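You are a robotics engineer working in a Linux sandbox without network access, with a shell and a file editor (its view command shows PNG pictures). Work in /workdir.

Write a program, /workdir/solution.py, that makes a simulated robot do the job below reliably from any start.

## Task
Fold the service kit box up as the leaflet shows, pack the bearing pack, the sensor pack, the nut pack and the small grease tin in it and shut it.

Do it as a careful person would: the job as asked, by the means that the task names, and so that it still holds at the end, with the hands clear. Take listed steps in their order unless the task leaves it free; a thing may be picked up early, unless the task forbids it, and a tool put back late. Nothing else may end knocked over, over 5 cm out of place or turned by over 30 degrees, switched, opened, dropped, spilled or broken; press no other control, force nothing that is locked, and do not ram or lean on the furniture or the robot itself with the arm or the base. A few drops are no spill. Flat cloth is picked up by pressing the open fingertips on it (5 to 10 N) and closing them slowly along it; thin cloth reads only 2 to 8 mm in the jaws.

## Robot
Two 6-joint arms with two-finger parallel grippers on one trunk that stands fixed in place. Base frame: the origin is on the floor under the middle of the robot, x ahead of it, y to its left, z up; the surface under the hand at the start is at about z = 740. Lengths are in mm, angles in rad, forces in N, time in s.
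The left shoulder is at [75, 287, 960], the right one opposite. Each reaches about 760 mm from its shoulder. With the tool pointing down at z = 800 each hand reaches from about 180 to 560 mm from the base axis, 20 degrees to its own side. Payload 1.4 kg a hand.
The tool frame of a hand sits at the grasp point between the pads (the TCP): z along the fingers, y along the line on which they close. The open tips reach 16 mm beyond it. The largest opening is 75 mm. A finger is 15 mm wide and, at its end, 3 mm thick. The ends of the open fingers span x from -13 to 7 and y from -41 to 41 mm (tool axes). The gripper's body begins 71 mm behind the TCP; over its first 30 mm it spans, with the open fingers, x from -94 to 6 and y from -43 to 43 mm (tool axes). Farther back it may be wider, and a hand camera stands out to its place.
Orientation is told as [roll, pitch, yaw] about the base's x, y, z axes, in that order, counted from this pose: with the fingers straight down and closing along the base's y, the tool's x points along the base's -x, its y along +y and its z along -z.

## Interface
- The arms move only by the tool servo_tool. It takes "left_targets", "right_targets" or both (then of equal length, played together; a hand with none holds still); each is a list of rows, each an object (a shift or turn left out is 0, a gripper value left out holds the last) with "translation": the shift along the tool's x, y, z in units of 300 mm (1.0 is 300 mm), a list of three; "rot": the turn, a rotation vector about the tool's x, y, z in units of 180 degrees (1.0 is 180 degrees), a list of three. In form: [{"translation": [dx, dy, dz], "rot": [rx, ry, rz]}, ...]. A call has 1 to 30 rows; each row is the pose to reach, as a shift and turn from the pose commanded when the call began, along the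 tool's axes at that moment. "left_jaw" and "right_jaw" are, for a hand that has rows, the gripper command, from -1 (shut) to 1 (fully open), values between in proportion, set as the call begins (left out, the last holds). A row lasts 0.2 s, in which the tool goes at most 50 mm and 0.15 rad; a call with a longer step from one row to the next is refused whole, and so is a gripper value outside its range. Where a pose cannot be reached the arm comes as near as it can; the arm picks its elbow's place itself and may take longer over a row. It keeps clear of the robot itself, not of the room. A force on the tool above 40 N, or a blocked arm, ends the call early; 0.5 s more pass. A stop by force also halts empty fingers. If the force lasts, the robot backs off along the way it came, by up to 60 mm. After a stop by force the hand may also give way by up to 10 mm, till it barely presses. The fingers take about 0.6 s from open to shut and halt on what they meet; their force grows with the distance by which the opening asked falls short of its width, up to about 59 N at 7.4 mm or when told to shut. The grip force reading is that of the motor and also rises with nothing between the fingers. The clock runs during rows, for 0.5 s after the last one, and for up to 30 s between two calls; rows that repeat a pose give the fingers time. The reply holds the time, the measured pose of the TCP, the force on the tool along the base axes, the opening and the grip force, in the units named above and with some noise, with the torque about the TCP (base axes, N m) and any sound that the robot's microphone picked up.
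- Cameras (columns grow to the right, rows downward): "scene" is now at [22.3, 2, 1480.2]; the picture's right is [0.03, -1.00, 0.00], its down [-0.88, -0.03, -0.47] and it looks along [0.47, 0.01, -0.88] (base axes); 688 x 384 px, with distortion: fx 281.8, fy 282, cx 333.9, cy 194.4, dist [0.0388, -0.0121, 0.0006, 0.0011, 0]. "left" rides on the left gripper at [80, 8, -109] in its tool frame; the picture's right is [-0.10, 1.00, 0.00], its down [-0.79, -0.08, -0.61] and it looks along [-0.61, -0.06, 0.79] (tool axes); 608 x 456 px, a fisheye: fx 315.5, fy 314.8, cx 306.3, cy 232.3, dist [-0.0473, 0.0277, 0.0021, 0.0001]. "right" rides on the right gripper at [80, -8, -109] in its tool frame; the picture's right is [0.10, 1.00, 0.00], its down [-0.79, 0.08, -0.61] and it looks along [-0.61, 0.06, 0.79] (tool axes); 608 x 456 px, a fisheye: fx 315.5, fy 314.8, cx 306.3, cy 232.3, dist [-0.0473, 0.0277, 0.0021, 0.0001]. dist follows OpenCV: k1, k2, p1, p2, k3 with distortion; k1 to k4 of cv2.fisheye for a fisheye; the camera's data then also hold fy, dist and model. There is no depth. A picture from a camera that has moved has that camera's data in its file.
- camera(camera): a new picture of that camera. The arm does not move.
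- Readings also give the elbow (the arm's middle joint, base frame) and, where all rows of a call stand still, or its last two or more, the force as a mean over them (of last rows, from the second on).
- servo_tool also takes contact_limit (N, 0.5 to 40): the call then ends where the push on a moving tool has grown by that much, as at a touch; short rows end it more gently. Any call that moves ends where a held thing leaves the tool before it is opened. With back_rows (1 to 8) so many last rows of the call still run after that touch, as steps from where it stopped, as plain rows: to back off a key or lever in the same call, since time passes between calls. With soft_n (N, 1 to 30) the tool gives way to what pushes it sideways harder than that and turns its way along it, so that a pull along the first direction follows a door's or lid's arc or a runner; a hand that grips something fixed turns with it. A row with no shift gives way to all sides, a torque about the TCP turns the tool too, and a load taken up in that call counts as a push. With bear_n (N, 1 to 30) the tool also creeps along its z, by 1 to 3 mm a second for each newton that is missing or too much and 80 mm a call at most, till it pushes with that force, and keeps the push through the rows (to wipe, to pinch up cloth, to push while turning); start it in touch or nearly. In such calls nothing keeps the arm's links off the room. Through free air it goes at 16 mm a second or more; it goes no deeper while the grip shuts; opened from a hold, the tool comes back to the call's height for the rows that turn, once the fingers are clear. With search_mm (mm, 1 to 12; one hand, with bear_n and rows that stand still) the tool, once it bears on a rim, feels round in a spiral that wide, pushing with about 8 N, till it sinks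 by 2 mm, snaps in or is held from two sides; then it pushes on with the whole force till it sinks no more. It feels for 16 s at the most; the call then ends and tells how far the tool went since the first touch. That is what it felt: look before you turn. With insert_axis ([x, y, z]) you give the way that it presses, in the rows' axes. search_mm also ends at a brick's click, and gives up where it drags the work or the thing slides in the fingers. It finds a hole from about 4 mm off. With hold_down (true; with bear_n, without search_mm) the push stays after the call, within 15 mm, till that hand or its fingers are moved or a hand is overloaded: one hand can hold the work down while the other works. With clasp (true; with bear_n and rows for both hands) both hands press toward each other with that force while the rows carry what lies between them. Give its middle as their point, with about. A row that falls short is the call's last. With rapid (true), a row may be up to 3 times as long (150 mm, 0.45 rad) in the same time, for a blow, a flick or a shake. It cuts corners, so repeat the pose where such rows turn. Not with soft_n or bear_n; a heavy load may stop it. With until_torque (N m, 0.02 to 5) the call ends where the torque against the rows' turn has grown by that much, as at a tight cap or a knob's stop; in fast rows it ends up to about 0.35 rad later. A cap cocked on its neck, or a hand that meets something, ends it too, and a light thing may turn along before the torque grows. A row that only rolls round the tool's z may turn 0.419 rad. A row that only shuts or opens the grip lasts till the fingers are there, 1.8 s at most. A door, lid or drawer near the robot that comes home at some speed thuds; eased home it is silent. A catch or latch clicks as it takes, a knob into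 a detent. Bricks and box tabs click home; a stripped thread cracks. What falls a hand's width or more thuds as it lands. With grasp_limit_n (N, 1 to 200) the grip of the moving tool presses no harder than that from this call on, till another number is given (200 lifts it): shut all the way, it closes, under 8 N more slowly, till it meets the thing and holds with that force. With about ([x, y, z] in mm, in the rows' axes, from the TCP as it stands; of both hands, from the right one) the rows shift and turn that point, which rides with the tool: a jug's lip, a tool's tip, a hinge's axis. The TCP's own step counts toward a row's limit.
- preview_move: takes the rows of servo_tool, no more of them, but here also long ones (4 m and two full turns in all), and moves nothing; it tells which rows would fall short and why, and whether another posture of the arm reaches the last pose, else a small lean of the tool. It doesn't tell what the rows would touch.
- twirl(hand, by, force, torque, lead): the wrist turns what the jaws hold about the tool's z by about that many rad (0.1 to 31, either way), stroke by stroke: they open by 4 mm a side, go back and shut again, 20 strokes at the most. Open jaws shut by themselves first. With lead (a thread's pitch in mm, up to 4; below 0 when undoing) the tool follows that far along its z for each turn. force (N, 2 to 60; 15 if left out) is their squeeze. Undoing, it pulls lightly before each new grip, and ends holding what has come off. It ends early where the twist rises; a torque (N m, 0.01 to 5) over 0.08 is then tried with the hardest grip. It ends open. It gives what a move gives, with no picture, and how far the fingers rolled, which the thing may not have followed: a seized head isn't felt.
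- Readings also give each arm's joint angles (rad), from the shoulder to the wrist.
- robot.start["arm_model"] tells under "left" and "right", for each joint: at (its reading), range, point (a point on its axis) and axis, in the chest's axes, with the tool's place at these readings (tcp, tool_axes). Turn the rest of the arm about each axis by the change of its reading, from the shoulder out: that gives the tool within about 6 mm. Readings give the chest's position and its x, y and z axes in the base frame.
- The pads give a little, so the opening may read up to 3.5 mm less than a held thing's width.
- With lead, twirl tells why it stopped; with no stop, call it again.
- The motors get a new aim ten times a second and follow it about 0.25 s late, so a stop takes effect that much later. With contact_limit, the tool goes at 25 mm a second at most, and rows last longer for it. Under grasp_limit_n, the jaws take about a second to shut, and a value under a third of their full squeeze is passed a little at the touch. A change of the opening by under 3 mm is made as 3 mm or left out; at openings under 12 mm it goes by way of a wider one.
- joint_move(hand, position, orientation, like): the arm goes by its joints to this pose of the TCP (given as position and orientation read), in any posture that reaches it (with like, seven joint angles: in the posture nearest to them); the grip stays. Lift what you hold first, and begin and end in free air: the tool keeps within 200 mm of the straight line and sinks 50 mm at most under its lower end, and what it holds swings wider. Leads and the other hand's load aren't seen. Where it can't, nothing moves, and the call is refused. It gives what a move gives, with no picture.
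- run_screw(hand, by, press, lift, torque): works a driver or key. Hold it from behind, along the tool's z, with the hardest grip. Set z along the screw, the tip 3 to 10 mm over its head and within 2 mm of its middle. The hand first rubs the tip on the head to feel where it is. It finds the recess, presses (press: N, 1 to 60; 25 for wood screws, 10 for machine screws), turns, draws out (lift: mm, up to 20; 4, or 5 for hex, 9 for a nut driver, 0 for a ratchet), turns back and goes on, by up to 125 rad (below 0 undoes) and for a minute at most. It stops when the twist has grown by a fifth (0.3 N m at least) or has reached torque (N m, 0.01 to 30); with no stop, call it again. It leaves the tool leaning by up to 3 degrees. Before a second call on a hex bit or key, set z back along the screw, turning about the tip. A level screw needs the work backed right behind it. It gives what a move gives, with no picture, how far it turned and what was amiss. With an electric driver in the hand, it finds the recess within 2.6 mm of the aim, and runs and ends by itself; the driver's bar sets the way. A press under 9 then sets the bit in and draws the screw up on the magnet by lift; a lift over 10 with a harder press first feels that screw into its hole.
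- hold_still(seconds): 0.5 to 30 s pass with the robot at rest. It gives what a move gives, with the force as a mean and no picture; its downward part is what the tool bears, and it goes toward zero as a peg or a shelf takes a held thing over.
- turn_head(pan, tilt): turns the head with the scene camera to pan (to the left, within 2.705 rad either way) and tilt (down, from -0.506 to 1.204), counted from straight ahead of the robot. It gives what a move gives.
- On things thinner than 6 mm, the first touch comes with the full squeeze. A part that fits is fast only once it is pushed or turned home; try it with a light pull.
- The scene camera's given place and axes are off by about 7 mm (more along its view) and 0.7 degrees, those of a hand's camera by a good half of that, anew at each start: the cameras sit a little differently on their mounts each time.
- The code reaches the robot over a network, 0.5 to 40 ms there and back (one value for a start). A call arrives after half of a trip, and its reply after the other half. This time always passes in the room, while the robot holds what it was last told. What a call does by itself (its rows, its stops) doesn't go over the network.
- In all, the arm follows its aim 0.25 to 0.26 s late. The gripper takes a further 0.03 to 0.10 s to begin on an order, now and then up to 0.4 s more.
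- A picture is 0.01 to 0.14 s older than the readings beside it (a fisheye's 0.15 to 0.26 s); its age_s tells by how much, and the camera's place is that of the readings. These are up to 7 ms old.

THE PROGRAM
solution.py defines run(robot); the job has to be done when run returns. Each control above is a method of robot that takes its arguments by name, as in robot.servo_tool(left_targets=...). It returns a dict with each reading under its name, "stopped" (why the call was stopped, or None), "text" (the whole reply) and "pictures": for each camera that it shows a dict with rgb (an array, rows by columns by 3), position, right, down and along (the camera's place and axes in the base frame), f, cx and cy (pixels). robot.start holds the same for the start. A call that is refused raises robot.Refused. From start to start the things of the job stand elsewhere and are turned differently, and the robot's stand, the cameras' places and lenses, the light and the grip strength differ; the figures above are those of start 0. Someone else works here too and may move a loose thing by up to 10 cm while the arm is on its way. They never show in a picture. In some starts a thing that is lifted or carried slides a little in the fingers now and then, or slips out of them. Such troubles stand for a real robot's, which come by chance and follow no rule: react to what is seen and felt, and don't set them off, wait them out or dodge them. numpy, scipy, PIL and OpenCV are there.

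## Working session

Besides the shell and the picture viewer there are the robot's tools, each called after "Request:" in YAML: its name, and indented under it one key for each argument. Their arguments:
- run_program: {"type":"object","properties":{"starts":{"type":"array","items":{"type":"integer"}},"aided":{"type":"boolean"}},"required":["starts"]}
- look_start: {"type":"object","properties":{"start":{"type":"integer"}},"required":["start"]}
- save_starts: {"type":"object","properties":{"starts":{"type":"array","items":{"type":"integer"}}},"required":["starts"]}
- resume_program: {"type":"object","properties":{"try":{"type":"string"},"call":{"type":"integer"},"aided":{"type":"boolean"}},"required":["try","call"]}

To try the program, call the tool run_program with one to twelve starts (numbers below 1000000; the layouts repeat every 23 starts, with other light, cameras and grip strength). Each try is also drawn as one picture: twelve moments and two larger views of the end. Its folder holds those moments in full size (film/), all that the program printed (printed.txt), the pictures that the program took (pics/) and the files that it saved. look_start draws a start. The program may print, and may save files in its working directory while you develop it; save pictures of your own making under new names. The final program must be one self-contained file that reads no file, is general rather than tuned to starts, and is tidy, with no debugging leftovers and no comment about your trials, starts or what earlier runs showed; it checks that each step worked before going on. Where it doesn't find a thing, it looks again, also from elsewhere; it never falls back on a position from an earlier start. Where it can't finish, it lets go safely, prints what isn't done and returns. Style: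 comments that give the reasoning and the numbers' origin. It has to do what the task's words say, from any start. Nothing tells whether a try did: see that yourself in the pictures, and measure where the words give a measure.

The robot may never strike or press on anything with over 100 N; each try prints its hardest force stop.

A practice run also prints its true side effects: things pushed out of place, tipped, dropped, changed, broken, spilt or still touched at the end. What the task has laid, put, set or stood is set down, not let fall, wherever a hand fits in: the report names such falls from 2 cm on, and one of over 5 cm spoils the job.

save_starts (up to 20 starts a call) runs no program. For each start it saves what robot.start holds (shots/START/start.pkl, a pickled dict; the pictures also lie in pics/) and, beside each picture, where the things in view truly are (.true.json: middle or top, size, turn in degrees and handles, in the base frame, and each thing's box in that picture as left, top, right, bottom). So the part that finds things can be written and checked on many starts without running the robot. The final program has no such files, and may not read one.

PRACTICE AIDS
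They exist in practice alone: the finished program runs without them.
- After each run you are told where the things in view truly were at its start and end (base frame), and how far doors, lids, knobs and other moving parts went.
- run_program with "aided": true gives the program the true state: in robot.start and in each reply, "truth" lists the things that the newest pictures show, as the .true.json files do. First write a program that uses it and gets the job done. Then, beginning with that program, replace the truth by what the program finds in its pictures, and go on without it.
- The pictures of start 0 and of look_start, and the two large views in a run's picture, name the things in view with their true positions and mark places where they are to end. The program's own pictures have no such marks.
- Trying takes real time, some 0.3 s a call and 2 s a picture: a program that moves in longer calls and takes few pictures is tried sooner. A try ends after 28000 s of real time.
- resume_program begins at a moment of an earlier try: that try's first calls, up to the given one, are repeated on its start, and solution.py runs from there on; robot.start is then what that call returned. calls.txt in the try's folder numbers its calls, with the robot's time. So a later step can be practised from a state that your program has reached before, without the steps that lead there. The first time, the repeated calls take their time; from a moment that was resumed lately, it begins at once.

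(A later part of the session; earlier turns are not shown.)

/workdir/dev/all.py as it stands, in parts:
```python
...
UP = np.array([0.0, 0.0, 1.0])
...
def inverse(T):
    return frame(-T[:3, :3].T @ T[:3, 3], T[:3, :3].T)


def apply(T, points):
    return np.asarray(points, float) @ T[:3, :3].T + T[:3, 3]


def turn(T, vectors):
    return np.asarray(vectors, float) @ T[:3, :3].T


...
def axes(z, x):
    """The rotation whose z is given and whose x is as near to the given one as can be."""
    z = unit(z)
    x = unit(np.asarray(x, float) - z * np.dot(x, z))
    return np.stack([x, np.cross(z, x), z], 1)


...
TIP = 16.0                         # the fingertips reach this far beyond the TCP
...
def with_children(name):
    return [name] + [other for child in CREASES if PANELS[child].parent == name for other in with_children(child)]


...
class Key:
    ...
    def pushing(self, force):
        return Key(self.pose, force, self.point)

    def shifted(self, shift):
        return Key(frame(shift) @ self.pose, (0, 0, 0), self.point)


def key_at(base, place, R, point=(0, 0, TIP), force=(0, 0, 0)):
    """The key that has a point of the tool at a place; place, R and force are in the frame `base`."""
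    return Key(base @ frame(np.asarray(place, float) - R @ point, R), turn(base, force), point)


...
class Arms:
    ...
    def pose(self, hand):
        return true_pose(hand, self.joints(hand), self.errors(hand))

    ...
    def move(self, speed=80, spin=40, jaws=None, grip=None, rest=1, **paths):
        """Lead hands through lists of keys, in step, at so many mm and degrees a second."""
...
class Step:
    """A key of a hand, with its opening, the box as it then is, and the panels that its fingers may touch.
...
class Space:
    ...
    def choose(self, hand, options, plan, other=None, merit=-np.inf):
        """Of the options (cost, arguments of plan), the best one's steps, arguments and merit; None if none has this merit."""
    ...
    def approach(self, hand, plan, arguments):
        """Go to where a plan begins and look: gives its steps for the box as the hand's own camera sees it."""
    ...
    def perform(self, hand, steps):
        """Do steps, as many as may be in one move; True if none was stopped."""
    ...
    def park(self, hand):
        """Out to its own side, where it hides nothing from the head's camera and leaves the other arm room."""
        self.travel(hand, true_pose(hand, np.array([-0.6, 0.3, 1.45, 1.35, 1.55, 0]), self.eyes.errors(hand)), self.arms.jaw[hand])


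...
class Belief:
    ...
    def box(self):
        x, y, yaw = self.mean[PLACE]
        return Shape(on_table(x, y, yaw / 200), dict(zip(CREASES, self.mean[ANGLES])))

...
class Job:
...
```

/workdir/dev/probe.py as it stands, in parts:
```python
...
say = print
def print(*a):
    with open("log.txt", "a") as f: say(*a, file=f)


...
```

View /workdir/runs/108_start82/film.png

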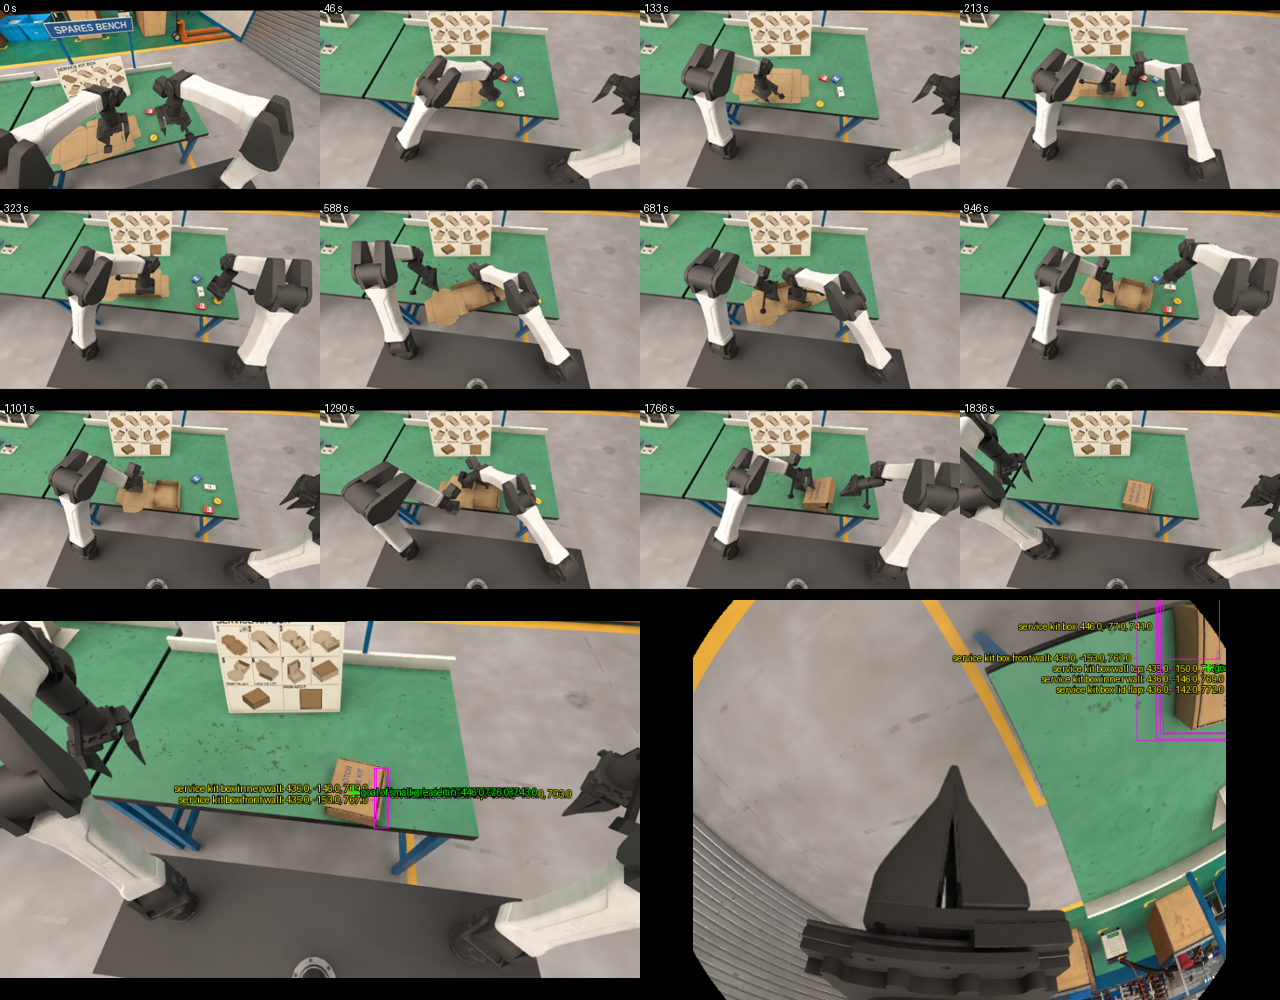

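```bash
cd /workdir && for r in runs/108*; do echo $r; tail -4 $r/log.txt | cut -c1-200; grep -c "heard" $r/log.txt; done; ls pics | head -50
```

```text
runs/108_start69
  #121 r 1788s 80/85 d[0.7 1.4 0.1] e[1 2 0] fl=91?(90)
  #122 r 1791s 87/89 d[-0.9  0.  -0.5] e[2 2 0] fl=91?(90)
  #123 r 1804s 90/91 d[0.1 0.1 0.1] e[2 2 0] l=87?(93)
  #124 l 1804s 130/131 d[-0.9 -1.5 -0.4] e[2 3 1] l=92(93)
1
runs/108_start70
  #112 r 1634s 85/99 d[-0.9  1.8  0.1] e[1 -1 -1] fl=91?(90)
  #113 r 1636s 108/120 d[ 0.6 -0.1 -0.3] e[1 -1 -1] fl=91?(90)
  #114 r 1650s 89/89 d[-0.7  0.2  0.2] e[1 0 -1] l=92?(92)
  #115 l 1650s 87/87 d[ 0.9 -1.6 -0.8] e[1 1 -0] l=93(92)
1
runs/108_start71
  #113 r 1569s 88/104 d[ 0.7 -0.4 -0.1] e[14 3 -0] fl=91?(90)
  #114 r 1582s 58/68 d[-0.4 -0.1  0. ] e[14 3 -0] l=88?(92)
  #115 l 1582s 55/55 d[-0.2 -1.5 -0.4] e[14 4 0] l=90?(92)
  #116 s 1582s 79/79 e[13 5 -0] l=92(92)
1
runs/108_start72
  #115 r 1621s 113/115 d[-0.9  0.7 -0.2] e[2 -4 -0] fl=92?(95)
  #116 r 1623s 95/96 d[-0.1  0.1 -0. ] e[2 -4 -0] fl=92?(95)
  #117 r 1636s 68/69 d[ 2.2 -0.2 -0. ] e[1 -3 -1] l=92?(93)
  #118 l 1636s 132/132 d[-1.3 -0.6  0.2] e[2 -3 -0] l=92(93)
1
runs/108_start74
  #113 r 1618s 57/60 d[ 0.2  0.2 -0.1] e[5 6 1] fl=92?(95)
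  #114 r 1631s 35/36 d[-0.2  0.1  0.1] e[6 6 1] l=94?(93)
  #115 l 1631s 81/81 d[ 0.7 -0.8  0.1] e[5 6 1] l=93?(93)
  #116 s 1631s 101/101 e[4 5 1] l=92(93)
1
runs/108_start75
  #108 r 1466s 119/119 d[-0.8  1.2  0. ] e[-2 1 0] fl=91?(90) be+=82(89)
  #109 r 1468s 114/114 d[ 0.4  0.1 -0.2] e[-2 1 0] fl=91?(90) be+=82(89)
  #110 r 1482s 88/88 d[-0.4  0.2  0. ] e[-1 1 0] l=89?(93) be+=82(89)
  #111 l 1482s 111/112 d[-0.  -0.4  0.1] e[-1 1 0] l=92(93)
1
runs/108_start77
  #138 r 1874s 55/65 d[ 0.2  1.8 -0.2] e[8 -4 0] fl=91?(90) be+=82(89)
  #139 r 1877s 51/74 d[-0.3 -0.1 -0. ] e[8 -4 0] fl=91?(90) be+=82(89)
  #140 r 1890s 79/85 d[-0.3 -0.3  0. ] e[8 -3 0] l=90?(92) be+=82(89)
  #141 l 1890s 131/132 d[ 1.1 -1.7  0.1] e[8 -3 0] l=92(92)
1
runs/108_start78
  #105 r 1606s 118/119 d[-0.6  1.  -0.3] e[3 0 1] fl=91?(90)
  #106 r 1608s 116/116 d[ 0.4  0.1 -0.2] e[3 0 1] fl=91?(90)
  #107 r 1622s 89/89 d[ 0.6 -0.2 -0.1] e[3 1 0] l=90?(94)
  #108 l 1622s 101/109 d[-0.5  0.3  0.5] e[3 1 1] l=92(94)
1
runs/108_start79
  #127 r 1782s 80/88 d[-0.2  1.  -0. ] e[0 0 0] fl=91?(90)
  #128 r 1784s 100/112 d[-1.3 -0.2 -0.4] e[1 0 0] fl=91?(90)
  #129 r 1798s 73/88 d[3.9 1.2 0.1] e[-2 -0 0] l=87?(93)
  #130 l 1798s 83/83 d[-2.1 -1.7  0.6] e[-0 1 1] l=89(93)
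1
runs/108_start80
  #110 r 1568s 99/106 d[ 5.5  4.1 -0.5] e[1 0 -1] fl=89?(94)
  #111 r 1570s 111/113 d[ 0.5 -0.  -0.3] e[1 0 -1] fl=90?(94)
  #112 r 1584s 96/96 d[-1.7 -0.5 -0. ] e[2 1 -0] l=93?(93)
  #113 l 1584s 133/133 d[ 1.  -0.4  0.4] e[2 1 -0] l=92(93)
1
runs/108_start81
  #114 r 1734s 101/104 d[0.1 1.7 0.1] e[8 -1 -0] fl=91?(91)
  #115 r 1736s 111/115 d[-0.3 -0.1 -0.4] e[8 -1 -0] fl=91?(91)
  #116 r 1748s 97/97 d[ 0.3 -1.1  0.2] e[8 -0 -0] l=89?(92)
  #117 l 1748s 104/106 d[ 0.1 -1.5  0.6] e[7 1 -0] l=91(92)
1
runs/108_start82
  #128 r 1814s 92/101 d[-1.   0.1 -0.4] e[-1 0 1] fl=91?(90)
  #129 r 1828s 65/84 d[ 3.2 -0.4 -0.1] e[-3 1 1] l=89?(92)
  #130 l 1828s 34/34 d[-2.1  0.3  0.8] e[-2 1 1] l=93?(92)
  #131 s 1828s 88/88 e[-2 1 1] l=92(92)
1
a.png
layA.png
layB.png
m.png
m0.png
m1.png
```

```bash
cd /workdir && ls runs/108_start82/pics | tail -5; ls runs/108_start82; python3 - <<'EOF'
import pickle,cv2,numpy as np
def load(run):
    out=[]
    with open(f'/workdir/runs/{run}/log.pkl','rb') as f:
        while True:
            try: out.append(pickle.load(f))
            except EOFError: return out
ims=[]
for run in ('108_start82','108_start80'):
    L=load(run)
    for c,d,*_ in [l for l in L if l[0]!='scene'][-2:]:
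        ims.append(cv2.imdecode(d['rgb'],1)[...,::-1])
cv2.imwrite('/workdir/pics/end108.png',np.vstack([np.hstack(ims[:2]),np.hstack(ims[2:])]))
L=load('108_start82')
for k,v in L[-1][3].items(): print(k, v.get('now'), v.get('centre'))
EOF
```

```text
949_right.png
993_right.json
993_right.png
996_right.json
996_right.png
calls.txt
film
film.png
glances.txt
log.pkl
log.txt
pics
printed.txt
solution.py
start.pkl
state_124.pkl
state_141.pkl
state_15.pkl
state_154.pkl
state_186.pkl
state_207.pkl
state_228.pkl
state_264.pkl
state_288.pkl
state_310.pkl
state_329.pkl
state_35.pkl
state_354.pkl
state_379.pkl
state_396.pkl
state_425.pkl
state_449.pkl
state_481.pkl
state_511.pkl
state_531.pkl
state_547.pkl
state_55.pkl
state_566.pkl
state_588.pkl
state_609.pkl
state_651.pkl
state_693.pkl
state_709.pkl
state_73.pkl
state_741.pkl
state_766.pkl
state_784.pkl
state_799.pkl
state_816.pkl
state_832.pkl
state_851.pkl
state_92.pkl
service kit box None [446.0, -77.0, 741.0]
bearing pack None [399.0, -93.0, 752.0]
service kit box inside None None
sensor pack None [483.0, -49.0, 752.0]
nut pack None [412.0, -38.0, 752.0]
small grease tin None [480.0, -105.0, 752.0]
front ear- 89.7 [373.0, -140.0, 767.0]
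side- 89.9 [355.0, -64.0, 767.0]
back ear- 89.5 [394.0, 5.0, 767.0]
front 89.6 [435.0, -153.0, 767.0]
top 78.8 [435.0, -150.0, 793.0]
inner 100.3 [436.0, -146.0, 769.0]
back 87.5 [457.0, 0.0, 767.0]
wing- 93.4 [362.0, -61.0, 773.0]
front ear+ 89.6 [497.0, -159.0, 767.0]
side+ 89.7 [537.0, -91.0, 767.0]
flap 87.3 [436.0, -142.0, 772.0]
lid 92.4 [447.0, -70.0, 793.0]
wing+ 89.2 [533.0, -86.0, 773.0]
back ear+ 89.4 [519.0, -14.0, 767.0]
leaflet None [865.0, 217.0, 873.0]
```

View /workdir/pics/end108.png

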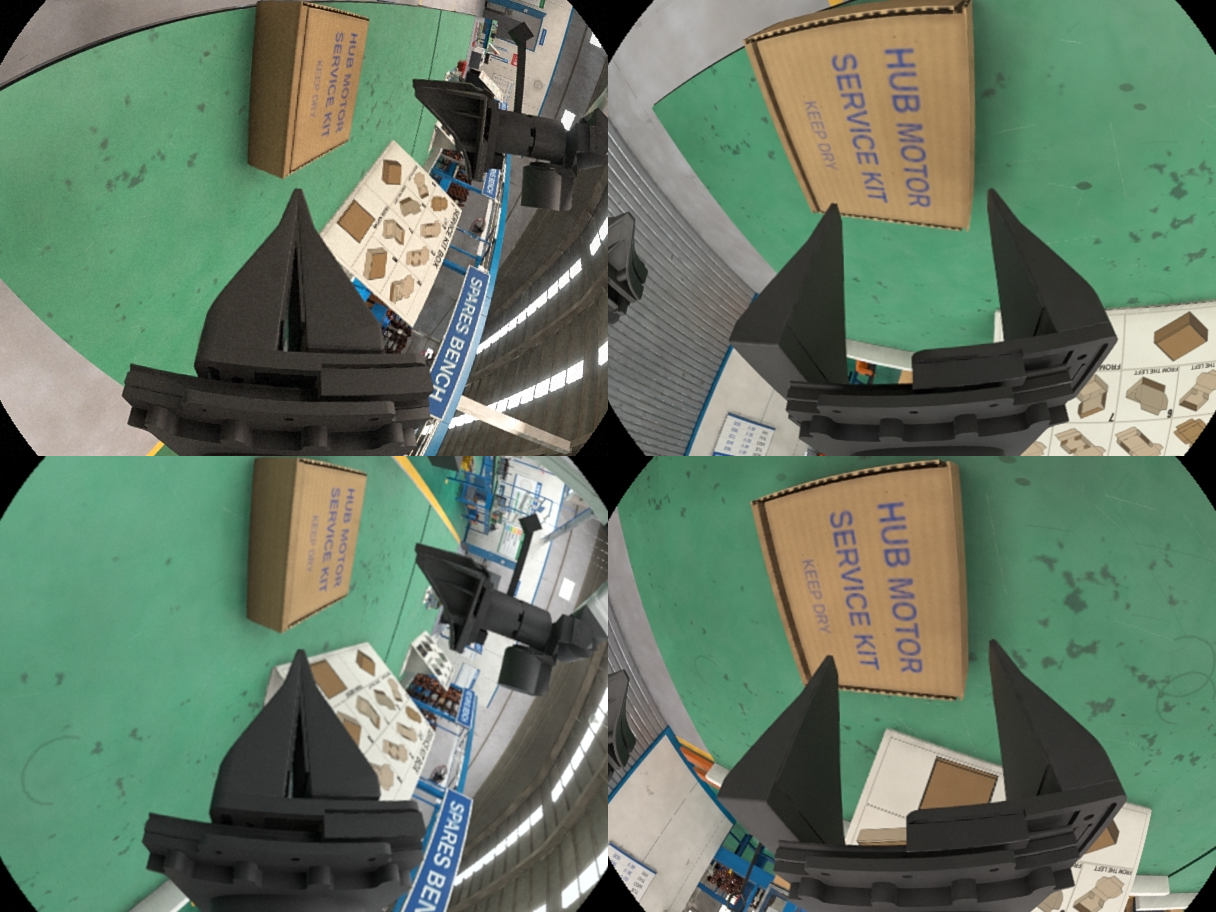

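```bash
cd /workdir && for r in runs/108_start{77,72,69,80}; do echo $r; grep -A16 "^== roll" $r/log.txt | grep "^seat\|heard\|^roll" | tail -6| cut -c1-200; done; cat src/b_box.py | sed -n 1,70p; python3 - <<'EOF'
import pickle,cv2,numpy as np
def load(run):
    out=[]
    with open(f'/workdir/runs/{run}/log.pkl','rb') as f:
        while True:
            try: out.append(pickle.load(f))
            except EOFError: return out
for run in ('108_start77','108_start72'):
    L=load(run);last=None
    for i,l in enumerate(L):
        v=(l[3].get('top',{}).get('now'),l[3].get('inner',{}).get('now'))
        if v!=last and v[0] and v[0]>60: print(run,i+1,round(l[2]['time_s']),v)
        last=v
print(L[-1][3]['top'],L[-1][3]['inner'],L[-1][3]['service kit box'],L[-1][3]['lid'])
EOF
```

```text
runs/108_start77
roll 1040s call 502 f=90 t=18 i=128 | r [-49.9 -50.9  23.1] want [-50.  -44.6  43.4] F [-0.2  3.   5.8] w 35.4 2.4
roll 1043s call 504 f=90 t=40 i=123 | r [-50.8 -57.6  13. ] want [-50.  -50.7  33.6] F [0.6 2.5 4.1] w 23.8 1.6
roll 1045s call 505 f=90 t=54 i=121 | r [-50.8 -62.7   7.8] want [-50.  -58.7  25.9] F [-1.2  0.8  1.9] w 12.4 4.2
roll 1046s call 506 f=90 t=58 i=122 | r [-50.7 -68.9   9.3] want [-50.  -69.2  21.9] F [-2.5 -2.3  6.2] w 8.9 53.4
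heard click, click
seat 25 1055s call 509 f=90 t=84 i=97 s-=89 | r [ 64.2 -74.4  59.4] want [ 59.1 -73.2  54.1] F [-10.5  -4.2  27. ] w 9.5 10.6
runs/108_start72
roll 807s call 409 f=91 t=19 i=86 fe+=92 | r [-57.6 -45.   49.1] want [-58.  -41.4  54.7] F [-0.4  0.4 10.4] w 48.8 2.5
roll 810s call 411 f=90 t=21 i=102 fe+=91 | r [-59.1 -48.4  40.5] want [-58.  -44.6  43.4] F [ 0.5  0.5 15.7] w 36.0 4.5
roll 812s call 412 f=89 t=28 i=113 fe+=90 | r [-57.3 -52.3  36.1] want [-58.  -50.7  33.6] F [ 1.5  0.2 17.1] w 23.2 11.5
roll 816s call 414 f=90 t=55 i=122 fe+=90 | r [-57.3 -61.4  21.1] want [-58.  -58.7  25.9] F [-0.3 -1.1 11.8] w 10.4 8.0
roll 817s call 415 f=90 t=58 i=121 fe+=90 | r [-57.3 -67.1  19.7] want [-58.  -69.2  21.9] F [-1.5 -4.1 12.1] w 8.9 57.6
heard click, click
runs/108_start69
roll 1052s call 475 f=88 t=12 i=127 | r [-38.4 -52.4  32.8] want [-40.  -41.4  54.7] F [0.9 2.5 3.7] w 48.8 2.1
roll 1053s call 476 f=90 t=15 i=136 | r [-39.  -54.1  22.9] want [-40.  -44.6  43.4] F [-0.8  3.8  6.6] w 35.5 2.3
roll 1056s call 478 f=90 t=32 i=130 | r [-39.1 -55.8  16.9] want [-40.  -50.7  33.6] F [0.5 2.7 4.5] w 21.1 2.2
roll 1060s call 480 f=90 t=53 i=122 | r [-38.6 -62.6   6.4] want [-40.  -58.7  25.9] F [-0.2  1.4  2.7] w 12.9 1.0
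roll 1061s call 481 f=91 t=58 i=122 | r [-39.6 -67.8   9.5] want [-40.  -69.2  21.9] F [-2.8 -1.4  5.7] w 8.9 59.2
heard click, click
runs/108_start80
roll 801s call 389 f=89 t=24 i=107 fe+=90 | r [-41.4 -51.1  37.2] want [-40.  -44.6  43.4] F [ 1.6  2.2 14.1] w 36.0 3.8
roll 803s call 390 f=89 t=30 i=113 fe+=90 | r [-41.2 -53.3  32.3] want [-40.  -50.7  33.6] F [-0.   0.1 15.4] w 24.6 22.5
roll 804s call 391 f=90 t=48 i=120 fe+=90 | r [-39.4 -60.6  26.3] want [-40.  -58.7  25.9] F [ 1.  -0.5 12.9] w 13.7 19.2
roll 806s call 392 f=91 t=57 i=122 fe+=90 | r [-39.2 -68.5  24.4] want [-40.  -69.2  21.9] F [-1.5 -3.7 13.7] w 9.2 60.0
heard click, click
seat 25 815s call 395 f=90 t=80 i=101 fe+=90 | r [ 69.5 -76.6  56. ] want [ 69.1 -73.2  54.1] F [-4.8 -2.  27.6] w 9.4 8.4


# ---------------------------------------------------------------- the box
# The blank, measured in pictures of it. Its frame: origin under the middle of the floor, y toward the lid.
# Names end in + or - for the two halves. Each panel: parent, a point of its crease, the way it runs
# from the crease when flat, and its convex outline.

CARD = 3.0
MIDDLE = np.array([0, 51.0, 0])    # of the blank's area


def blank():
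    def both(*half):
        return list(half) + [(-x, y) for x, y in half[::-1]]

    panels = {
        "floor": (None, (0, 0), (1, 0), both((91.5, -76.6), (91.5, 76.7))),
        "front": ("floor", (0, -76.6), (0, -1), both((92, -127.55), (92, -76.6))),
        "top": ("front", (0, -127.55), (0, -1), both((89, -134.4), (90, -127.55))),
        "inner": ("top", (0, -134.4), (0, -1), both((86.5, -182.7), (89, -134.4))),
        "back": ("floor", (0, 76.7), (0, 1), both((91, 76.7), (91, 127.4))),
        "lid": ("back", (0, 127.4), (0, 1), both((87, 127.4), (87, 270.4))),
        "flap": ("lid", (0, 270.4), (0, 1), both((82, 270.4), (70, 313.4))),
    }
    for end, s in (("+", 1), ("-", -1)):
        def half(*points):
            return [(s * x, y) for x, y in points[::s]]

        panels["side" + end] = ("floor", (s * 91.5, 0), (s, 0),
                                half((91.5, -73.2), (142.9, -73.2), (142.9, 73.2), (91.5, 73.2)))
        panels["front ear" + end] = ("side" + end, (s * 117, -73.2), (0, -1),
                                     half((93.5, -131.8), (131.5, -131.8), (141, -112), (141, -73.2), (93.5, -73.2)))
        panels["back ear" + end] = ("side" + end, (s * 117, 73.2), (0, 1),
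                                    half((93.5, 73.2), (141, 73.2), (141, 112), (131.5, 131.8), (93.5, 131.8)))
        panels["wing" + end] = ("lid", (s * 87, 199), (s, 0),
                                half((87, 134), (100.5, 139.5), (114, 153), (123, 168), (129.6, 182), (129.6, 248),
                                     (87, 264.3)))
    return panels


class Panel:
    def __init__(self, parent, point, way, outline):
        self.parent = parent
        # The crease's frame: x along the flat panel, z toward the inside of the box; folding turns x toward z.
        self.crease = frame((*point, CARD / 2), axes(UP, (*way, 0)))
        self.outline = np.array(outline, float)
        sides = np.roll(self.outline, -1, 0) - self.outline
        self.normals = sides[:, ::-1] * (1, -1) / np.linalg.norm(sides, axis=1)[:, None]
        self.offsets = (self.normals * self.outline).sum(1)
        self.length = ((self.outline - point) @ way).max()


PANELS = {name: Panel(*data) for name, data in blank().items()}
CREASES = [name for name in PANELS if name != "floor"]
SIDES = ("side-", "side+")
NORMALS = np.array([np.resize(panel.normals, (7, 2)).T for panel in PANELS.values()])
OFFSETS = np.array([np.resize(panel.offsets, (1, 7)) for panel in PANELS.values()])
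# Each panel as a solid: the planes (a, b, c, d) of its rims and faces; inside it, ax + by + cz + d is below 0.
PLANES = np.array([np.vstack([np.column_stack([normals.T, np.zeros(7), -offsets[0]]), (0, 0, -1, 0), (0, 0, 1, -CARD)]).T
                   for normals, offsets in zip(NORMALS, OFFSETS)])


def among(names):
    return np.array([name in names for name in PANELS])


def with_children(name):
    return [name] + [other for child in CREASES if PANELS[child].parent == name for other in with_children(child)]


108_start77 85 1068 (84.0, 95.2)
108_start77 91 1152 (83.9, 95.2)
108_start77 103 1390 (83.9, 95.3)
108_start77 114 1560 (83.8, 95.3)
108_start77 119 1631 (83.8, 95.4)
108_start77 135 1793 (83.7, 95.4)
108_start77 138 1874 (83.7, 95.5)
108_start72 63 837 (78.3, 100.8)
108_start72 66 879 (78.2, 100.8)
108_start72 85 1244 (78.2, 100.9)
108_start72 89 1304 (78.1, 100.9)
108_start72 110 1527 (78.1, 101.0)
108_start72 113 1578 (78.0, 101.0)
{'name': 'service kit box wall top', 'centre': [431.0, -108.0, 793.0], 'moves': 'turns', 'axis': [-0.99, 0.16, 0.0], 'pivot': [430.0, -111.0, 793.0], 'now': 78.0, 'shut_open': [90.0, 0.0]} {'name': 'service kit box inner wall', 'centre': [431.0, -104.0, 769.0], 'handles': [[431.0, -104.0, 752.0]], 'moves': 'turns', 'axis': [-0.99, 0.16, 0.0], 'pivot': [431.0, -105.0, 794.0], 'now': 101.0, 'shut_open': [90.0, 0.0]} {'name': 'service kit box', 'centre': [442.0, -35.0, 741.0], 'size': [183.0, 153.0, 3.0], 'yaw': -9.0, 'tilt': 0, 'foot_top_z': [740.0, 743.0]} {'name': 'service kit box lid', 'centre': [443.0, -28.0, 791.0], 'moves': 'turns', 'axis': [0.99, -0.16, 0.0], 'pivot': [455.0, 43.0, 792.0], 'now': 93.2, 'shut_open': [90.0, 0.0]}
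```

```bash
cd /workdir && grep "^== roll" runs/108_start72/log.txt; grep -h "^seat" runs/*/log.txt | cut -c1-60 | sort -k2,2n | tail -22; cat dev/mk.sh; cat dev/exp_once.py
```

```text
== roll of the inner wall: right 14 [58, -1] (0, 102) call 393
seat 29 657s call 280 f=90 t=82 i=98 fe+=90 s-=89 | r [ 73.6
seat 29 714s call 290 f=90 t=80 i=101 fe+=90 s-=89 | r [ 76.
seat 29 748s call 387 f=90 t=81 i=100 fe+=90 s-=89 | r [ 71.
seat 29 775s call 386 f=90 t=80 i=100 fe+=90 s-=89 | r [ 71.
seat 29 794s call 412 f=90 t=80 i=100 fe+=90 s-=89 | r [ 78.
seat 29 795s call 354 f=90 t=80 i=100 fe+=90 s-=89 | r [ 56.
seat 29 798s call 395 f=90 t=81 i=100 fe+=90 s-=89 | r [ 71.
seat 29 808s call 395 f=90 t=82 i=99 | r [ 75.4 -76.   59. ]
seat 29 813s call 410 f=90 t=81 i=99 fe+=90 s-=89 | r [ 68.3
seat 29 816s call 374 f=90 t=80 i=101 fe+=90 s-=89 | r [ 70.
seat 29 822s call 407 f=90 t=80 i=101 fe+=90 | r [ 68.5 -76.
seat 29 829s call 418 f=90 t=81 i=99 fe+=90 s-=89 fe-=90 | r
seat 29 834s call 400 f=90 t=80 i=100 fe+=90 s-=89 | r [ 82.
seat 29 852s call 425 f=90 t=80 i=100 be-=87 | r [ 74.  -73.
seat 29 881s call 416 f=90 t=81 i=99 fe+=90 s-=89 | r [ 73.4
seat 29 919s call 427 f=90 t=80 i=101 fe+=90 | r [ 70.4 -77.
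seat 29 926s call 444 f=90 t=80 i=100 fe+=90 s-=89 | r [ 67.
seat 29 930s call 452 f=90 t=81 i=99 | r [ 72.  -73.2  51.9]
seat 29 969s call 420 f=90 t=80 i=101 fe+=90 s-=89 | r [ 79.
seat 33 656s call 267 f=90 t=63 i=116 fe+=90 s-=88 | r [ 78.
seat 37 658s call 268 f=90 t=64 i=115 fe+=90 s-=88 | r [ 77.
seat 41 659s call 269 f=90 t=67 i=113 fe+=90 s-=88 | r [ 77.
# mk.sh [run call] : builds solution.py, with the state of that run at that call for resuming
cd /workdir; cat src/a_*.py src/b_*.py src/c_*.py src/d_*.py src/e[1-4]_*.py src/f_fold.py src/f2_carry.py src/g_job.py > dev/all.py; cat dev/all.py dev/probe.py dev/exp.py > solution.py
if [ -n "$1" ]; then python3 -c "
import base64,zlib
print('STATE =',base64.b64encode(zlib.compress(open('runs/$1/state_$2.pkl','rb').read())))" >> solution.py; fi
python3 -m pyflakes solution.py 2>/dev/null | head
VERBOSE += [1, 1]
def note(self, tag, hand=None):
    B = inverse(self.box.base);k = self.arms.key[hand];r = self.arms.reply
    print(tag, hand[0], " ".join(f"{SHORT[n]}={FRESH[n]['now']:.0f}" for n in WATCH if n in FRESH), apply(B @ self.arms.pose(hand), k.point), apply(B @ k.pose, k.point), turn(B, k.force), turn(B, r[hand + '_contact_force']), r[hand + '_opening'])
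Eyes.note = note
def once(self):
    self.advance(self.folds_left())
Job.run = once
WATCH = ["wing-", "lid"]
```

```bash
cd /workdir && grep -A22 "^== roll" runs/108_start72/log.txt | grep "^--\|^=="; cat > dev/exp.py <<'EOF'
def experiment(self):
    s, a, e = self.space, self.arms, self.eyes
    def show(tag):
        r = a.reply; B = inverse(e.box.base)
        say(tag, {n: FRESH[n]["now"] for n in ("front", "top", "inner") if n in FRESH}, turn(B, r["right_contact_force"]), apply(B @ a.pose("right"), (0, 0, TIP)), r.get("heard"))
    def plan(box, R):
        key = key_at(box.base, (0, -71, 55.5), R)
        return [Step(key.shifted(50 * UP), 0, box), Step(key.shifted(5 * UP), 0, box, with_children("front"), exact=True), Step(key.pushing((0, 0, -5)), 0, box, with_children("front"))]
    options = [(0, (axes((0, 0, -1), d),)) for d in ((0, 1, 0), (0, -1, 0))] + [(10, (axes((0, 0, -1), d),)) for d in ((1, 0, 0), (-1, 0, 0))]
    choice = s.choose("right", options, partial(plan, e.box)) or (None, options[3][1])
    s.park("left")
    steps = s.approach("right", plan, choice[1])
    s.perform("right", steps); show("5")
    for f in (15, 25, 30, 35):
        if not a.move(rest=10, right=steps[-1].key.pushing((0, 0, -f))): break
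        show(f)
    a.move(rest=29, right=a.key["right"]); show("held")
    a.move(right=steps[-1].key.pushing((0, 0, 0))); a.move(right=steps[0].key); show("off")
Job.run = experiment
EOF
```

```text
== roll of the inner wall: right 14 [58, -1] (0, 102) call 393
-- advance call 424 837s real 919s box [445.3  20.2  -8.9]
== pinch of the flap: left 43 [0, 1, 0, 38] None call 424
-- advance call 444 879s real 971s box [444.9  18.   -9. ]
== drag of the box: left 45 ['side-', 0, -1, 0, 1] None call 444
-- advance call 460 907s real 1002s box [444.8  -0.3   0.6]
== pinch of the wing+: left 31 [37, 1, 0, 38] None call 460
-- advance call 481 951s real 1049s box [443.7  -1.4   1.4]
== pinch of the wing-: left 22 [-16, 1, 0, 33] None call 481
```

```bash
cd /workdir && sh dev/mk.sh 108_start72 424
```

```text
(no output)
```

Request:
resume_program:
  try: "108_start72"
  call: 424
  aided: true

```text
start 72: the program ran to its end; ended at 877 s after 19 calls; force stops 0; side effects: none; picture: runs/109_start72/film.png
truly, at the start (base frame, mm): service kit box middle [486.0, 263.0, 741.0], turned -24.0 degrees; bearing pack middle [651.0, -109.0, 749.0], turned 101.0 degrees; service kit box inside top [486.0, 265.0, 743.0], turned -24.0 degrees; sensor pack middle [559.0, -204.0, 749.0], turned 7.0 degrees; nut pack middle [579.0, -4.0, 749.0], turned 26.0 degrees; small grease tin middle [674.0, 45.0, 749.0], turned 93.0 degrees; service kit box left front ear middle [337.0, 218.0, 741.0], turned to -0.0 degrees (shut 90.0, open 0.0); service kit box inner wall middle [420.0, 118.0, 741.0], turned to -0.0 degrees (shut 90.0, open 0.0); service kit box wall top middle [432.0, 144.0, 741.0], turned to -0.0 degrees (shut 90.0, open 0.0); service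 kit box front wall middle [444.0, 170.0, 741.0], turned to -0.0 degrees (shut 90.0, open 0.0); service kit box left side middle [379.0, 311.0, 741.0], turned to 0.0 degrees (shut 90.0, open 0.0); service kit box right front ear middle [550.0, 122.0, 741.0], turned to -0.0 degrees (shut 90.0, open 0.0); service kit box left back ear middle [421.0, 404.0, 741.0], turned to 0.0 degrees (shut 90.0, open 0.0); service kit box right side middle [593.0, 215.0, 741.0], turned to 0.0 degrees (shut 90.0, open 0.0); service kit box back wall middle [527.0, 357.0, 741.0], turned to -0.0 degrees (shut 90.0, open 0.0); service kit box right back ear middle [634.0, 308.0, 741.0], turned to 0.0 degrees (shut 90.0, open 0.0)
truly, at the end (base frame, mm): service kit box middle [445.0, 23.0, 742.0], turned -9.0 degrees; bearing pack middle [651.0, -109.0, 749.0], turned 101.0 degrees; service kit box inside top [445.0, 24.0, 743.0], turned -9.0 degrees; sensor pack middle [559.0, -204.0, 749.0], turned 7.0 degrees; nut pack middle [476.0, -215.0, 749.0], turned 0.0 degrees; small grease tin middle [400.0, -198.0, 749.0], turned 10.0 degrees; service kit box wall top middle [434.0, -50.0, 793.0], turned to 88.9 degrees (shut 90.0, open 0.0); service kit box inner wall middle [434.0, -46.0, 768.0], turned to 90.3 degrees (shut 90.0, open 0.0); service kit box front wall middle [433.0, -53.0, 767.0], turned to 89.4 degrees (shut 90.0, open 0.0); service kit box left front ear middle [372.0, -40.0, 767.0], turned to 89.6 degrees (shut 90.0, open 0.0); service kit box right front ear middle [496.0, -59.0, 767.0], turned to 89.6 degrees (shut 90.0, open 0.0); service kit box left side middle [354.0, 37.0, 767.0], turned to 89.2 degrees (shut 90.0, open 0.0); service kit box right side middle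 [536.0, 9.0, 767.0], turned to 89.2 degrees (shut 90.0, open 0.0); service kit box left back ear middle [394.0, 106.0, 767.0], turned to 87.8 degrees (shut 90.0, open 0.0); service kit box right back ear middle [519.0, 87.0, 767.0], turned to 87.4 degrees (shut 90.0, open 0.0); service kit box back wall middle [461.0, 124.0, 742.0], turned to -0.0 degrees (shut 90.0, open 0.0)
truly, parts that move: service kit box left front ear turns from 90 (shut) to 0 (open) degrees: -0 at the start, -26.3 to 149.8 on the way, 89.6 at the end; service kit box inner wall turns from 90 (shut) to 0 (open) degrees: -0 at the start, -0 to 121.9 on the way, 90.3 at the end; service kit box wall top turns from 90 (shut) to 0 (open) degrees: -0 at the start, -0.1 to 90.2 on the way, 88.9 at the end; service kit box front wall turns from 90 (shut) to 0 (open) degrees: -0 at the start, -0.1 to 90.7 on the way, 89.4 at the end; service kit box left side turns from 90 (shut) to 0 (open) degrees: 0 at the start, 0 to 147.2 on the way, 89.2 at the end; service kit box right front ear turns from 90 (shut) to 0 (open) degrees: -0 at the start, -4.2 to 141.3 on the way, 89.6 at the end; service kit box left back ear turns from 90 (shut) to 0 (open) degrees: 0 at the start, -26.7 to 149.5 on the way, 87.8 at the end; service kit box right side turns from 90 (shut) to 0 (open) degrees: 0 at the start, 0 to 136.6 on the way, 89.2 at the end
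5 {'front': 89.6, 'top': 78.3, 'inner': 100.8} [-0.   0.1  6.8] [ -1.9 -71.4  54.2] None
15 {'front': 89.6, 'top': 78.3, 'inner': 100.8} [-0.4  0.8 15.2] [ -2.2 -70.8  52.2] None
25 {'front': 89.5, 'top': 82.0, 'inner': 97.1} [-0.3  1.6 23.7] [ -3.3 -70.9  49.4] None
30 {'front': 89.6, 'top': 89.7, 'inner': 90.8} [-0.1  1.3 27.6] [ -4.9 -71.5  46.3] None
35 {'front': 89.6, 'top': 90.1, 'inner': 90.4} [-0.1  0.7 30.9] [ -6.  -72.5  41.3] None
held {'front': 89.6, 'top': 90.2, 'inner': 90.3} [ 0.2  1.1 30.9] [ -6.  -72.5  41.3] None
off {'front': 89.4, 'top': 88.9, 'inner': 90.3} [-0.5 -0.7 -0.3] [ -0.4 -70.7 105.2] None
DONE
end call 443 877s real 36s cpu 1s
```

```bash
cd /workdir && cat src/e4_eyes.py; sed -n 70,120p src/b_box.py
```

```text
# ---------------------------------------------------------------- looking

# Creases that may fold instead of one before them, and the degrees which that one then lacks for each of theirs.
CHAINS = {"lid": ("back", 0.75), "inner": ("front", 0.45)}


class Eyes:
    """What is known of the scene, kept up to date from pictures."""

    def __init__(self, robot):
        self.robot, self.belief = robot, Belief()
        self.arms = Arms(robot, self.errors)
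        self.items = {name: Item(name) for name in ITEMS}
        self.to_leaflet = self.from_edge = np.full(MAP.shape[:2], 1000.0)
        self.doubts, self.fixed, self.lost, self.pictures = {}, set(), False, []
        self.table_colours, self.joints = defaultdict(list), {}
        for camera, data in robot.start["pictures"].items():
            picture = Picture(camera, data, self.table_colours[camera])
            if camera in HANDS:
                self.belief.mount[camera] = camera_mount(picture, read_pose(robot.start, camera), self.arms.opening(camera))
                self.joints[camera] = self.arms.joints(camera)
        self.box = self.belief.box()
        self.untouched = self.box.angles

    def errors(self, hand):
        return self.belief.mean[ERRORS[hand]]

    @contextmanager
    def without(self, *items):
        """For planning: these items are no obstacles, as they are the ones to be moved."""
        poses = [item.pose for item in items]
        for item in items:
            item.pose = None
        yield
        for item, pose in zip(items, poses):
            item.pose = pose

    def other_gaps(self, balls):
        gaps = np.hypot(on_map(self.to_leaflet, balls), np.maximum(balls[:, 2] - TABLE - LEAFLET_HEIGHT, 0)) - balls[:, 3] - 8
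        low = balls[:, 2] - balls[:, 3] < TABLE + ITEM_HEIGHT + 25
        for item in self.items.values() if low.any() else ():
            if item.pose is not None:
                gaps[low] = np.minimum(gaps[low], item.gaps(balls[low]))
        return gaps

    def inside_edge(self, nearest, y, margin):
        """The least x from `nearest` on that is this far inside the table's edge."""
        return next(x for x in range(nearest, 600, 5) if on_map(self.from_edge, [(x, y)])[0] > margin or x > 590)

    def spares_leaflet(self, way):
        """Whether the box keeps off the leaflet on this way, or at least comes no nearer than it is."""
        gaps = [self.to_leaflet[footprint(box) > 0].min() for box in way]
        return min(gaps) >= min(gaps[0] - 4, 5)

    def picture(self, camera):
        picture = Picture(camera, self.robot.camera(camera=camera)["pictures"][camera], self.table_colours[camera])
        slots = ERRORS[camera]
        if camera in HANDS:
            # What the arm's model misses changes with the posture: the tool's nudge may wander as the arm moves.
            picture.joints = self.arms.joints(camera)
            self.belief.loosen(slice(slots.stop - 6, slots.stop), 0.3 + min(np.linalg.norm(picture.joints - self.joints[camera]), 1) * 0.7)
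            self.joints[camera] = picture.joints
        else:
            self.belief.loosen(slots, 0.1)
        picture.pose = self.belief.camera(picture, self.belief.mean)
        for hand in HANDS:
            picture.hide(arm_balls(hand, self.arms.joints(hand), self.arms.opening(hand), self.arms.pose(hand)))
        return picture

    def survey(self):
        """Find the flat blank, the table and the leaflet from above; False if the blank is not seen."""
        picture = self.picture("scene")
        blank = patches(from_above(picture, picture.card, CARD) > 0.5)
        if not blank:
            return False
        middle = MAP[blank[0]].mean(0)
        tries, fits = [], []
        for yaw in np.radians(np.arange(0, 360, 30)):
            place = np.append(middle - (rz(yaw) @ MIDDLE)[:2], 200 * yaw)
            shift, score = locate(self.box.but(base=on_table(*place[:2], yaw)), [picture], (30, 30, 52), (7, 7, 7))
            tries.append((score, place + shift))
        # Turned end for end the blank covers nearly the same area: its outline decides.
        for _, place in sorted(tries, key=lambda entry: -entry[0])[:4]:
            belief = self.belief.copy()
            belief.assume(PLACE, place, (8, 8, 8))
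            found = belief.align(picture, {})[1]
            fits.append((found.mean() if len(found) > 60 else 0, belief))
        share, belief = max(fits, key=lambda entry: entry[0])
        if share < 0.85:
            return False
        self.belief, picture.pose = belief, belief.camera(picture, belief.mean)
        self.box = self.belief.box()
        return self.map_table(picture)

    def map_table(self, picture):
        green = from_above(picture, picture.has_hue("table", 0.25) & (picture.light > 70)) > 0.5
        top = np.zeros(MAP.shape[:2], np.uint8)
        parts = [part for part in patches(green) if part.sum() > 500]
        if not parts:
            return False
        cv2.fillConvexPoly(top, cv2.convexHull(np.argwhere(np.any(parts, 0))[:, ::-1].astype(np.int32)), 1)
        self.from_edge = distance_to(1 - top) - distance_to(top)
        # Whatever else is large on the table is taken to stand upright on all the table that it hides.
        other = (top > 0) & ~green & (distance_to(footprint(self.box)) > 12) & (from_above(picture, picture.seen) > 0.5)
        other = cv2.morphologyEx(other.astype(np.uint8), cv2.MORPH_OPEN, cv2.getStructuringElement(cv2.MORPH_ELLIPSE, (21, 21)))
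        self.to_leaflet = distance_to(other) - 10
        self.find_items(picture, self.items.values())
        return True

    def find_items(self, picture, items, within=np.inf):
        """Note where the picture shows these items, within so many mm of where they were; gives those seen."""
        seen, base = [], inverse(self.box.base)
        inside = (abs(MAP @ base[:2, :2].T + base[:2, 3]) < (85, 68)).all(2) & (self.box.angles["front"] > 80)
        for item in items:
            way = np.zeros(MAP.shape[:2]) if item.pose is None else np.linalg.norm(MAP - item.pose[:2, 3], axis=2)
            allowed = (self.from_edge > 0) & (self.to_leaflet > 0) & (way < within)
            found = item.find(picture, allowed & ~inside, 0) + item.find(picture, allowed & inside, CARD)
            if found:
                # Bits of the leaflet or of the floor can look like the white pack: the nearer to its last place, the likelier.
                item.pose = max(found, key=lambda entry: entry[0] - on_map(way, entry[1][None, :2, 3])[0] / 300)[1]
                item.packed = on_map(inside, item.pose[None, :2, 3])[0] > 0.5
                seen.append(item)
        return seen

    def expect(self, angles, base=None):
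        """The box has been touched: it may have shifted, and these creases are now at about (angle, spread).

        With a spread over 5 the angle is in doubt and has to be searched for; 0 tells that a crease is locked for good.
        """
        self.pictures, self.untouched = [], self.box.angles
        self.belief.loosen(ANGLES, [2 * (self.box.angles[name] > 6 and name not in self.fixed) for name in CREASES])          # what lies flat stays flat
        if base is not None:
            self.belief.assume(PLACE, (*base[:2, 3], 200 * np.arctan2(base[1, 0], base[0, 0])), 7)
        self.belief.loosen(PLACE, (3, 3, 5))
        for name, (angle, spread) in angles.items():
            self.belief.assume([ANGLES.start + CREASES.index(name)], angle, np.clip(spread, 1, 4))
            self.doubts.pop(name, None)
            if spread > 5:
                self.doubts[name] = angle, spread
            elif not spread:
                self.fixed.add(name)
        self.box = self.belief.box()

    def agrees(self, picture, belief, more_doubts=()):
        """Adopt the belief, fitted to the picture, if the outline is mostly there; None if too little of it is in view.

        A panel whose outline is missing while the rest fits has its crease put in doubt.
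        """
        doubts = {**self.doubts, **dict(more_doubts)}
        for _ in range(2):
            fitted = belief.copy()
            panels, found = fitted.align(picture, doubts)
            self.last = panels, found  # DEV
            missing = [name for i, name in enumerate(CREASES, 1)
                       if name not in self.fixed and np.sum(panels == i) >= 8 and found[panels == i].mean() < 0.3]
            if not missing or found.mean() < 0.45:
                break
            doubts.update({name: (self.box.angles[name], 15) for name in missing})
        if len(found) >= 15 and found.mean() > 0.65:
            self.belief, self.box, self.doubts = fitted, fitted.box(), doubts
            return True
        picture.pose = self.belief.camera(picture, self.belief.mean)
        return None if len(found) < 15 else False

    def glance(self, camera):
        """Take a picture as the camera stands, and learn from it."""
        picture = self.picture(camera)
        self.belief.loosen(PLACE, 0.5)
        before = self.belief.copy()
        verdict = self.agrees(picture, before)
        if verdict is False:
            moved = before.copy()
            moved.assume(PLACE, moved.mean[PLACE] + locate(self.box, [picture], (112, 112, 120), (17, 17, 9))[0], (5, 5, 8))
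            # The head sees enough of the box to find it even when all its loose panels have swung elsewhere.
            loose = {name: (angle, 20) for name, angle in self.box.angles.items() if angle > 6 and name not in self.fixed}
            for belief, doubts in [(moved, {})] + [(before, loose), (moved, loose)] * (camera == "scene" and self.lost):
                if self.agrees(picture, belief, doubts):
                    verdict, before, self.pictures = True, belief, []
                    break
        self.lost = self.lost if verdict is None else not verdict
        if verdict is not False:
            self.pictures = self.pictures[-6:] + [picture]
        if verdict is not False and self.doubts:
            clear = {name: self.read_angle(name, before) for name in CREASES if name in self.doubts}
            # A wrong angle further out could stand in for a crease's own: its doubt lasts as long as theirs.
            self.doubts = {name: doubt for name, doubt in self.doubts.items() if not all(clear.get(other, True) for other in with_children(name))}
            if verdict:
                self.agrees(picture, before)
        return picture

    def read_angle(self, name, also):
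        """Try all angles of a crease on the last pictures; True if two or more of them leave only one."""
        guess, spread = self.doubts[name]
        angles = np.arange(max(guess - 4 * spread, -40 if "ear" in name else -4), min(guess + 4 * spread, 115), 3.0)          # no crease keeps more
        first, lack = CHAINS.get(name, (name, 0))
        tries = np.array([(angle, share * (self.box.angles[name] - angle)) for share in {0, lack} for angle in angles])
        tries = tries[self.box.angles[first] + tries[:, 1] > -4 - 40 * (first == name)]

        def folds(angle, change):
            return {first: self.box.angles[first] + change, name: angle}

        # Creases further out that are in doubt too are tried as last read, as expected, and as they were before the work.
        outer = [other for other in with_children(name)[1:] if other in self.doubts]
        variants = set(zip(*((self.box.angles[other], self.doubts[other][0], self.untouched[other]) for other in outer))) or [()]
        shapes = [self.box.but({**dict(zip(outer, variant)), **folds(*row)}) for variant in variants for row in tries]
        tries = np.tile(tries, (len(variants), 1))
        cost = np.log1p((((tries - (guess, 0)) / (spread, 10)) ** 2).sum(1))
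        for picture in self.pictures:
            picture.pose = self.belief.camera(picture, self.belief.mean)
            cost += misfit(self.box, first, shapes, picture) / 0.4
        odds = np.exp(cost.min() - cost)
        near = abs(tries - tries[cost.argmin()]).max(1) < 7
        for crease, angle in folds(*odds[near] @ tries[near] / odds[near].sum()).items():
            for belief in (self.belief, also):
                belief.assume([ANGLES.start + CREASES.index(crease)], angle, 3)
        self.box = self.belief.box()
        return odds[near].sum() > 0.97 * odds.sum() and len(self.pictures) > 1

def panel_frames(base, angles):
    """For each panel, the motion that takes its points in the flat blank to their place."""
    frames = {"floor": base}
    for name in CREASES:
        panel = PANELS[name]
        fold = frame(R=ry(-np.radians(angles[name])))
        frames[name] = frames[panel.parent] @ panel.crease @ fold @ inverse(panel.crease)
    return frames


class Shape:
    """The box in one pose and state of folding."""

    def __init__(self, base, angles):
        self.base, self.angles = base, dict(angles)
        self.frames = panel_frames(base, angles)
        self.backward = np.array([inverse(self.frames[name]) for name in PANELS])

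    def but(self, angles=(), base=None):
        return Shape(self.base if base is None else base, {**self.angles, **dict(angles)})

    def crease(self, name, along=0.0, fold=0.0):
        panel = PANELS[name]
        return self.frames[panel.parent] @ panel.crease @ frame((0, along, 0), ry(-np.radians(fold)))

    def corners(self, name):
        outline = PANELS[name].outline
        return apply(self.frames[name], np.column_stack([outline, np.full(len(outline), CARD / 2)]))

    def lies_flat(self, name):
        return self.frames[name][2, 2] > cos(7) and self.corners(name)[:, 2].max() < TABLE + 20

    def gaps(self, balls):
        """From each panel (rows, in the order of PANELS) to each ball (columns)."""
        p = balls[:, :3] @ self.backward[:, :3, :3].transpose(0, 2, 1) + self.backward[:, None, :3, 3]
        beside = np.maximum((p[..., :2] @ NORMALS - OFFSETS).max(2), 0)
        return np.hypot(beside, p[..., 2] - CARD / 2) - balls[:, 3] - CARD / 2

    def hits(self, origin, rays, names=PANELS):
        """How far each ray (columns) goes till it meets each of these panels (rows); infinite where it misses."""
        chosen = among(names)
        back, planes = self.backward[chosen], PLANES[chosen]
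        room = -(back @ np.append(origin, 1))[:, None] @ planes
        rate = rays.astype(np.float32) @ (back[:, :3, :3].transpose(0, 2, 1) @ planes[:, :3]).astype(np.float32)
        way = room.astype(np.float32) / (rate + 1e-12)
        enter, leave = np.where(rate < 0, way, 0).max(2), np.where(rate < 0, np.inf, way).min(2)
        return np.where(enter < leave, enter, np.inf)
```

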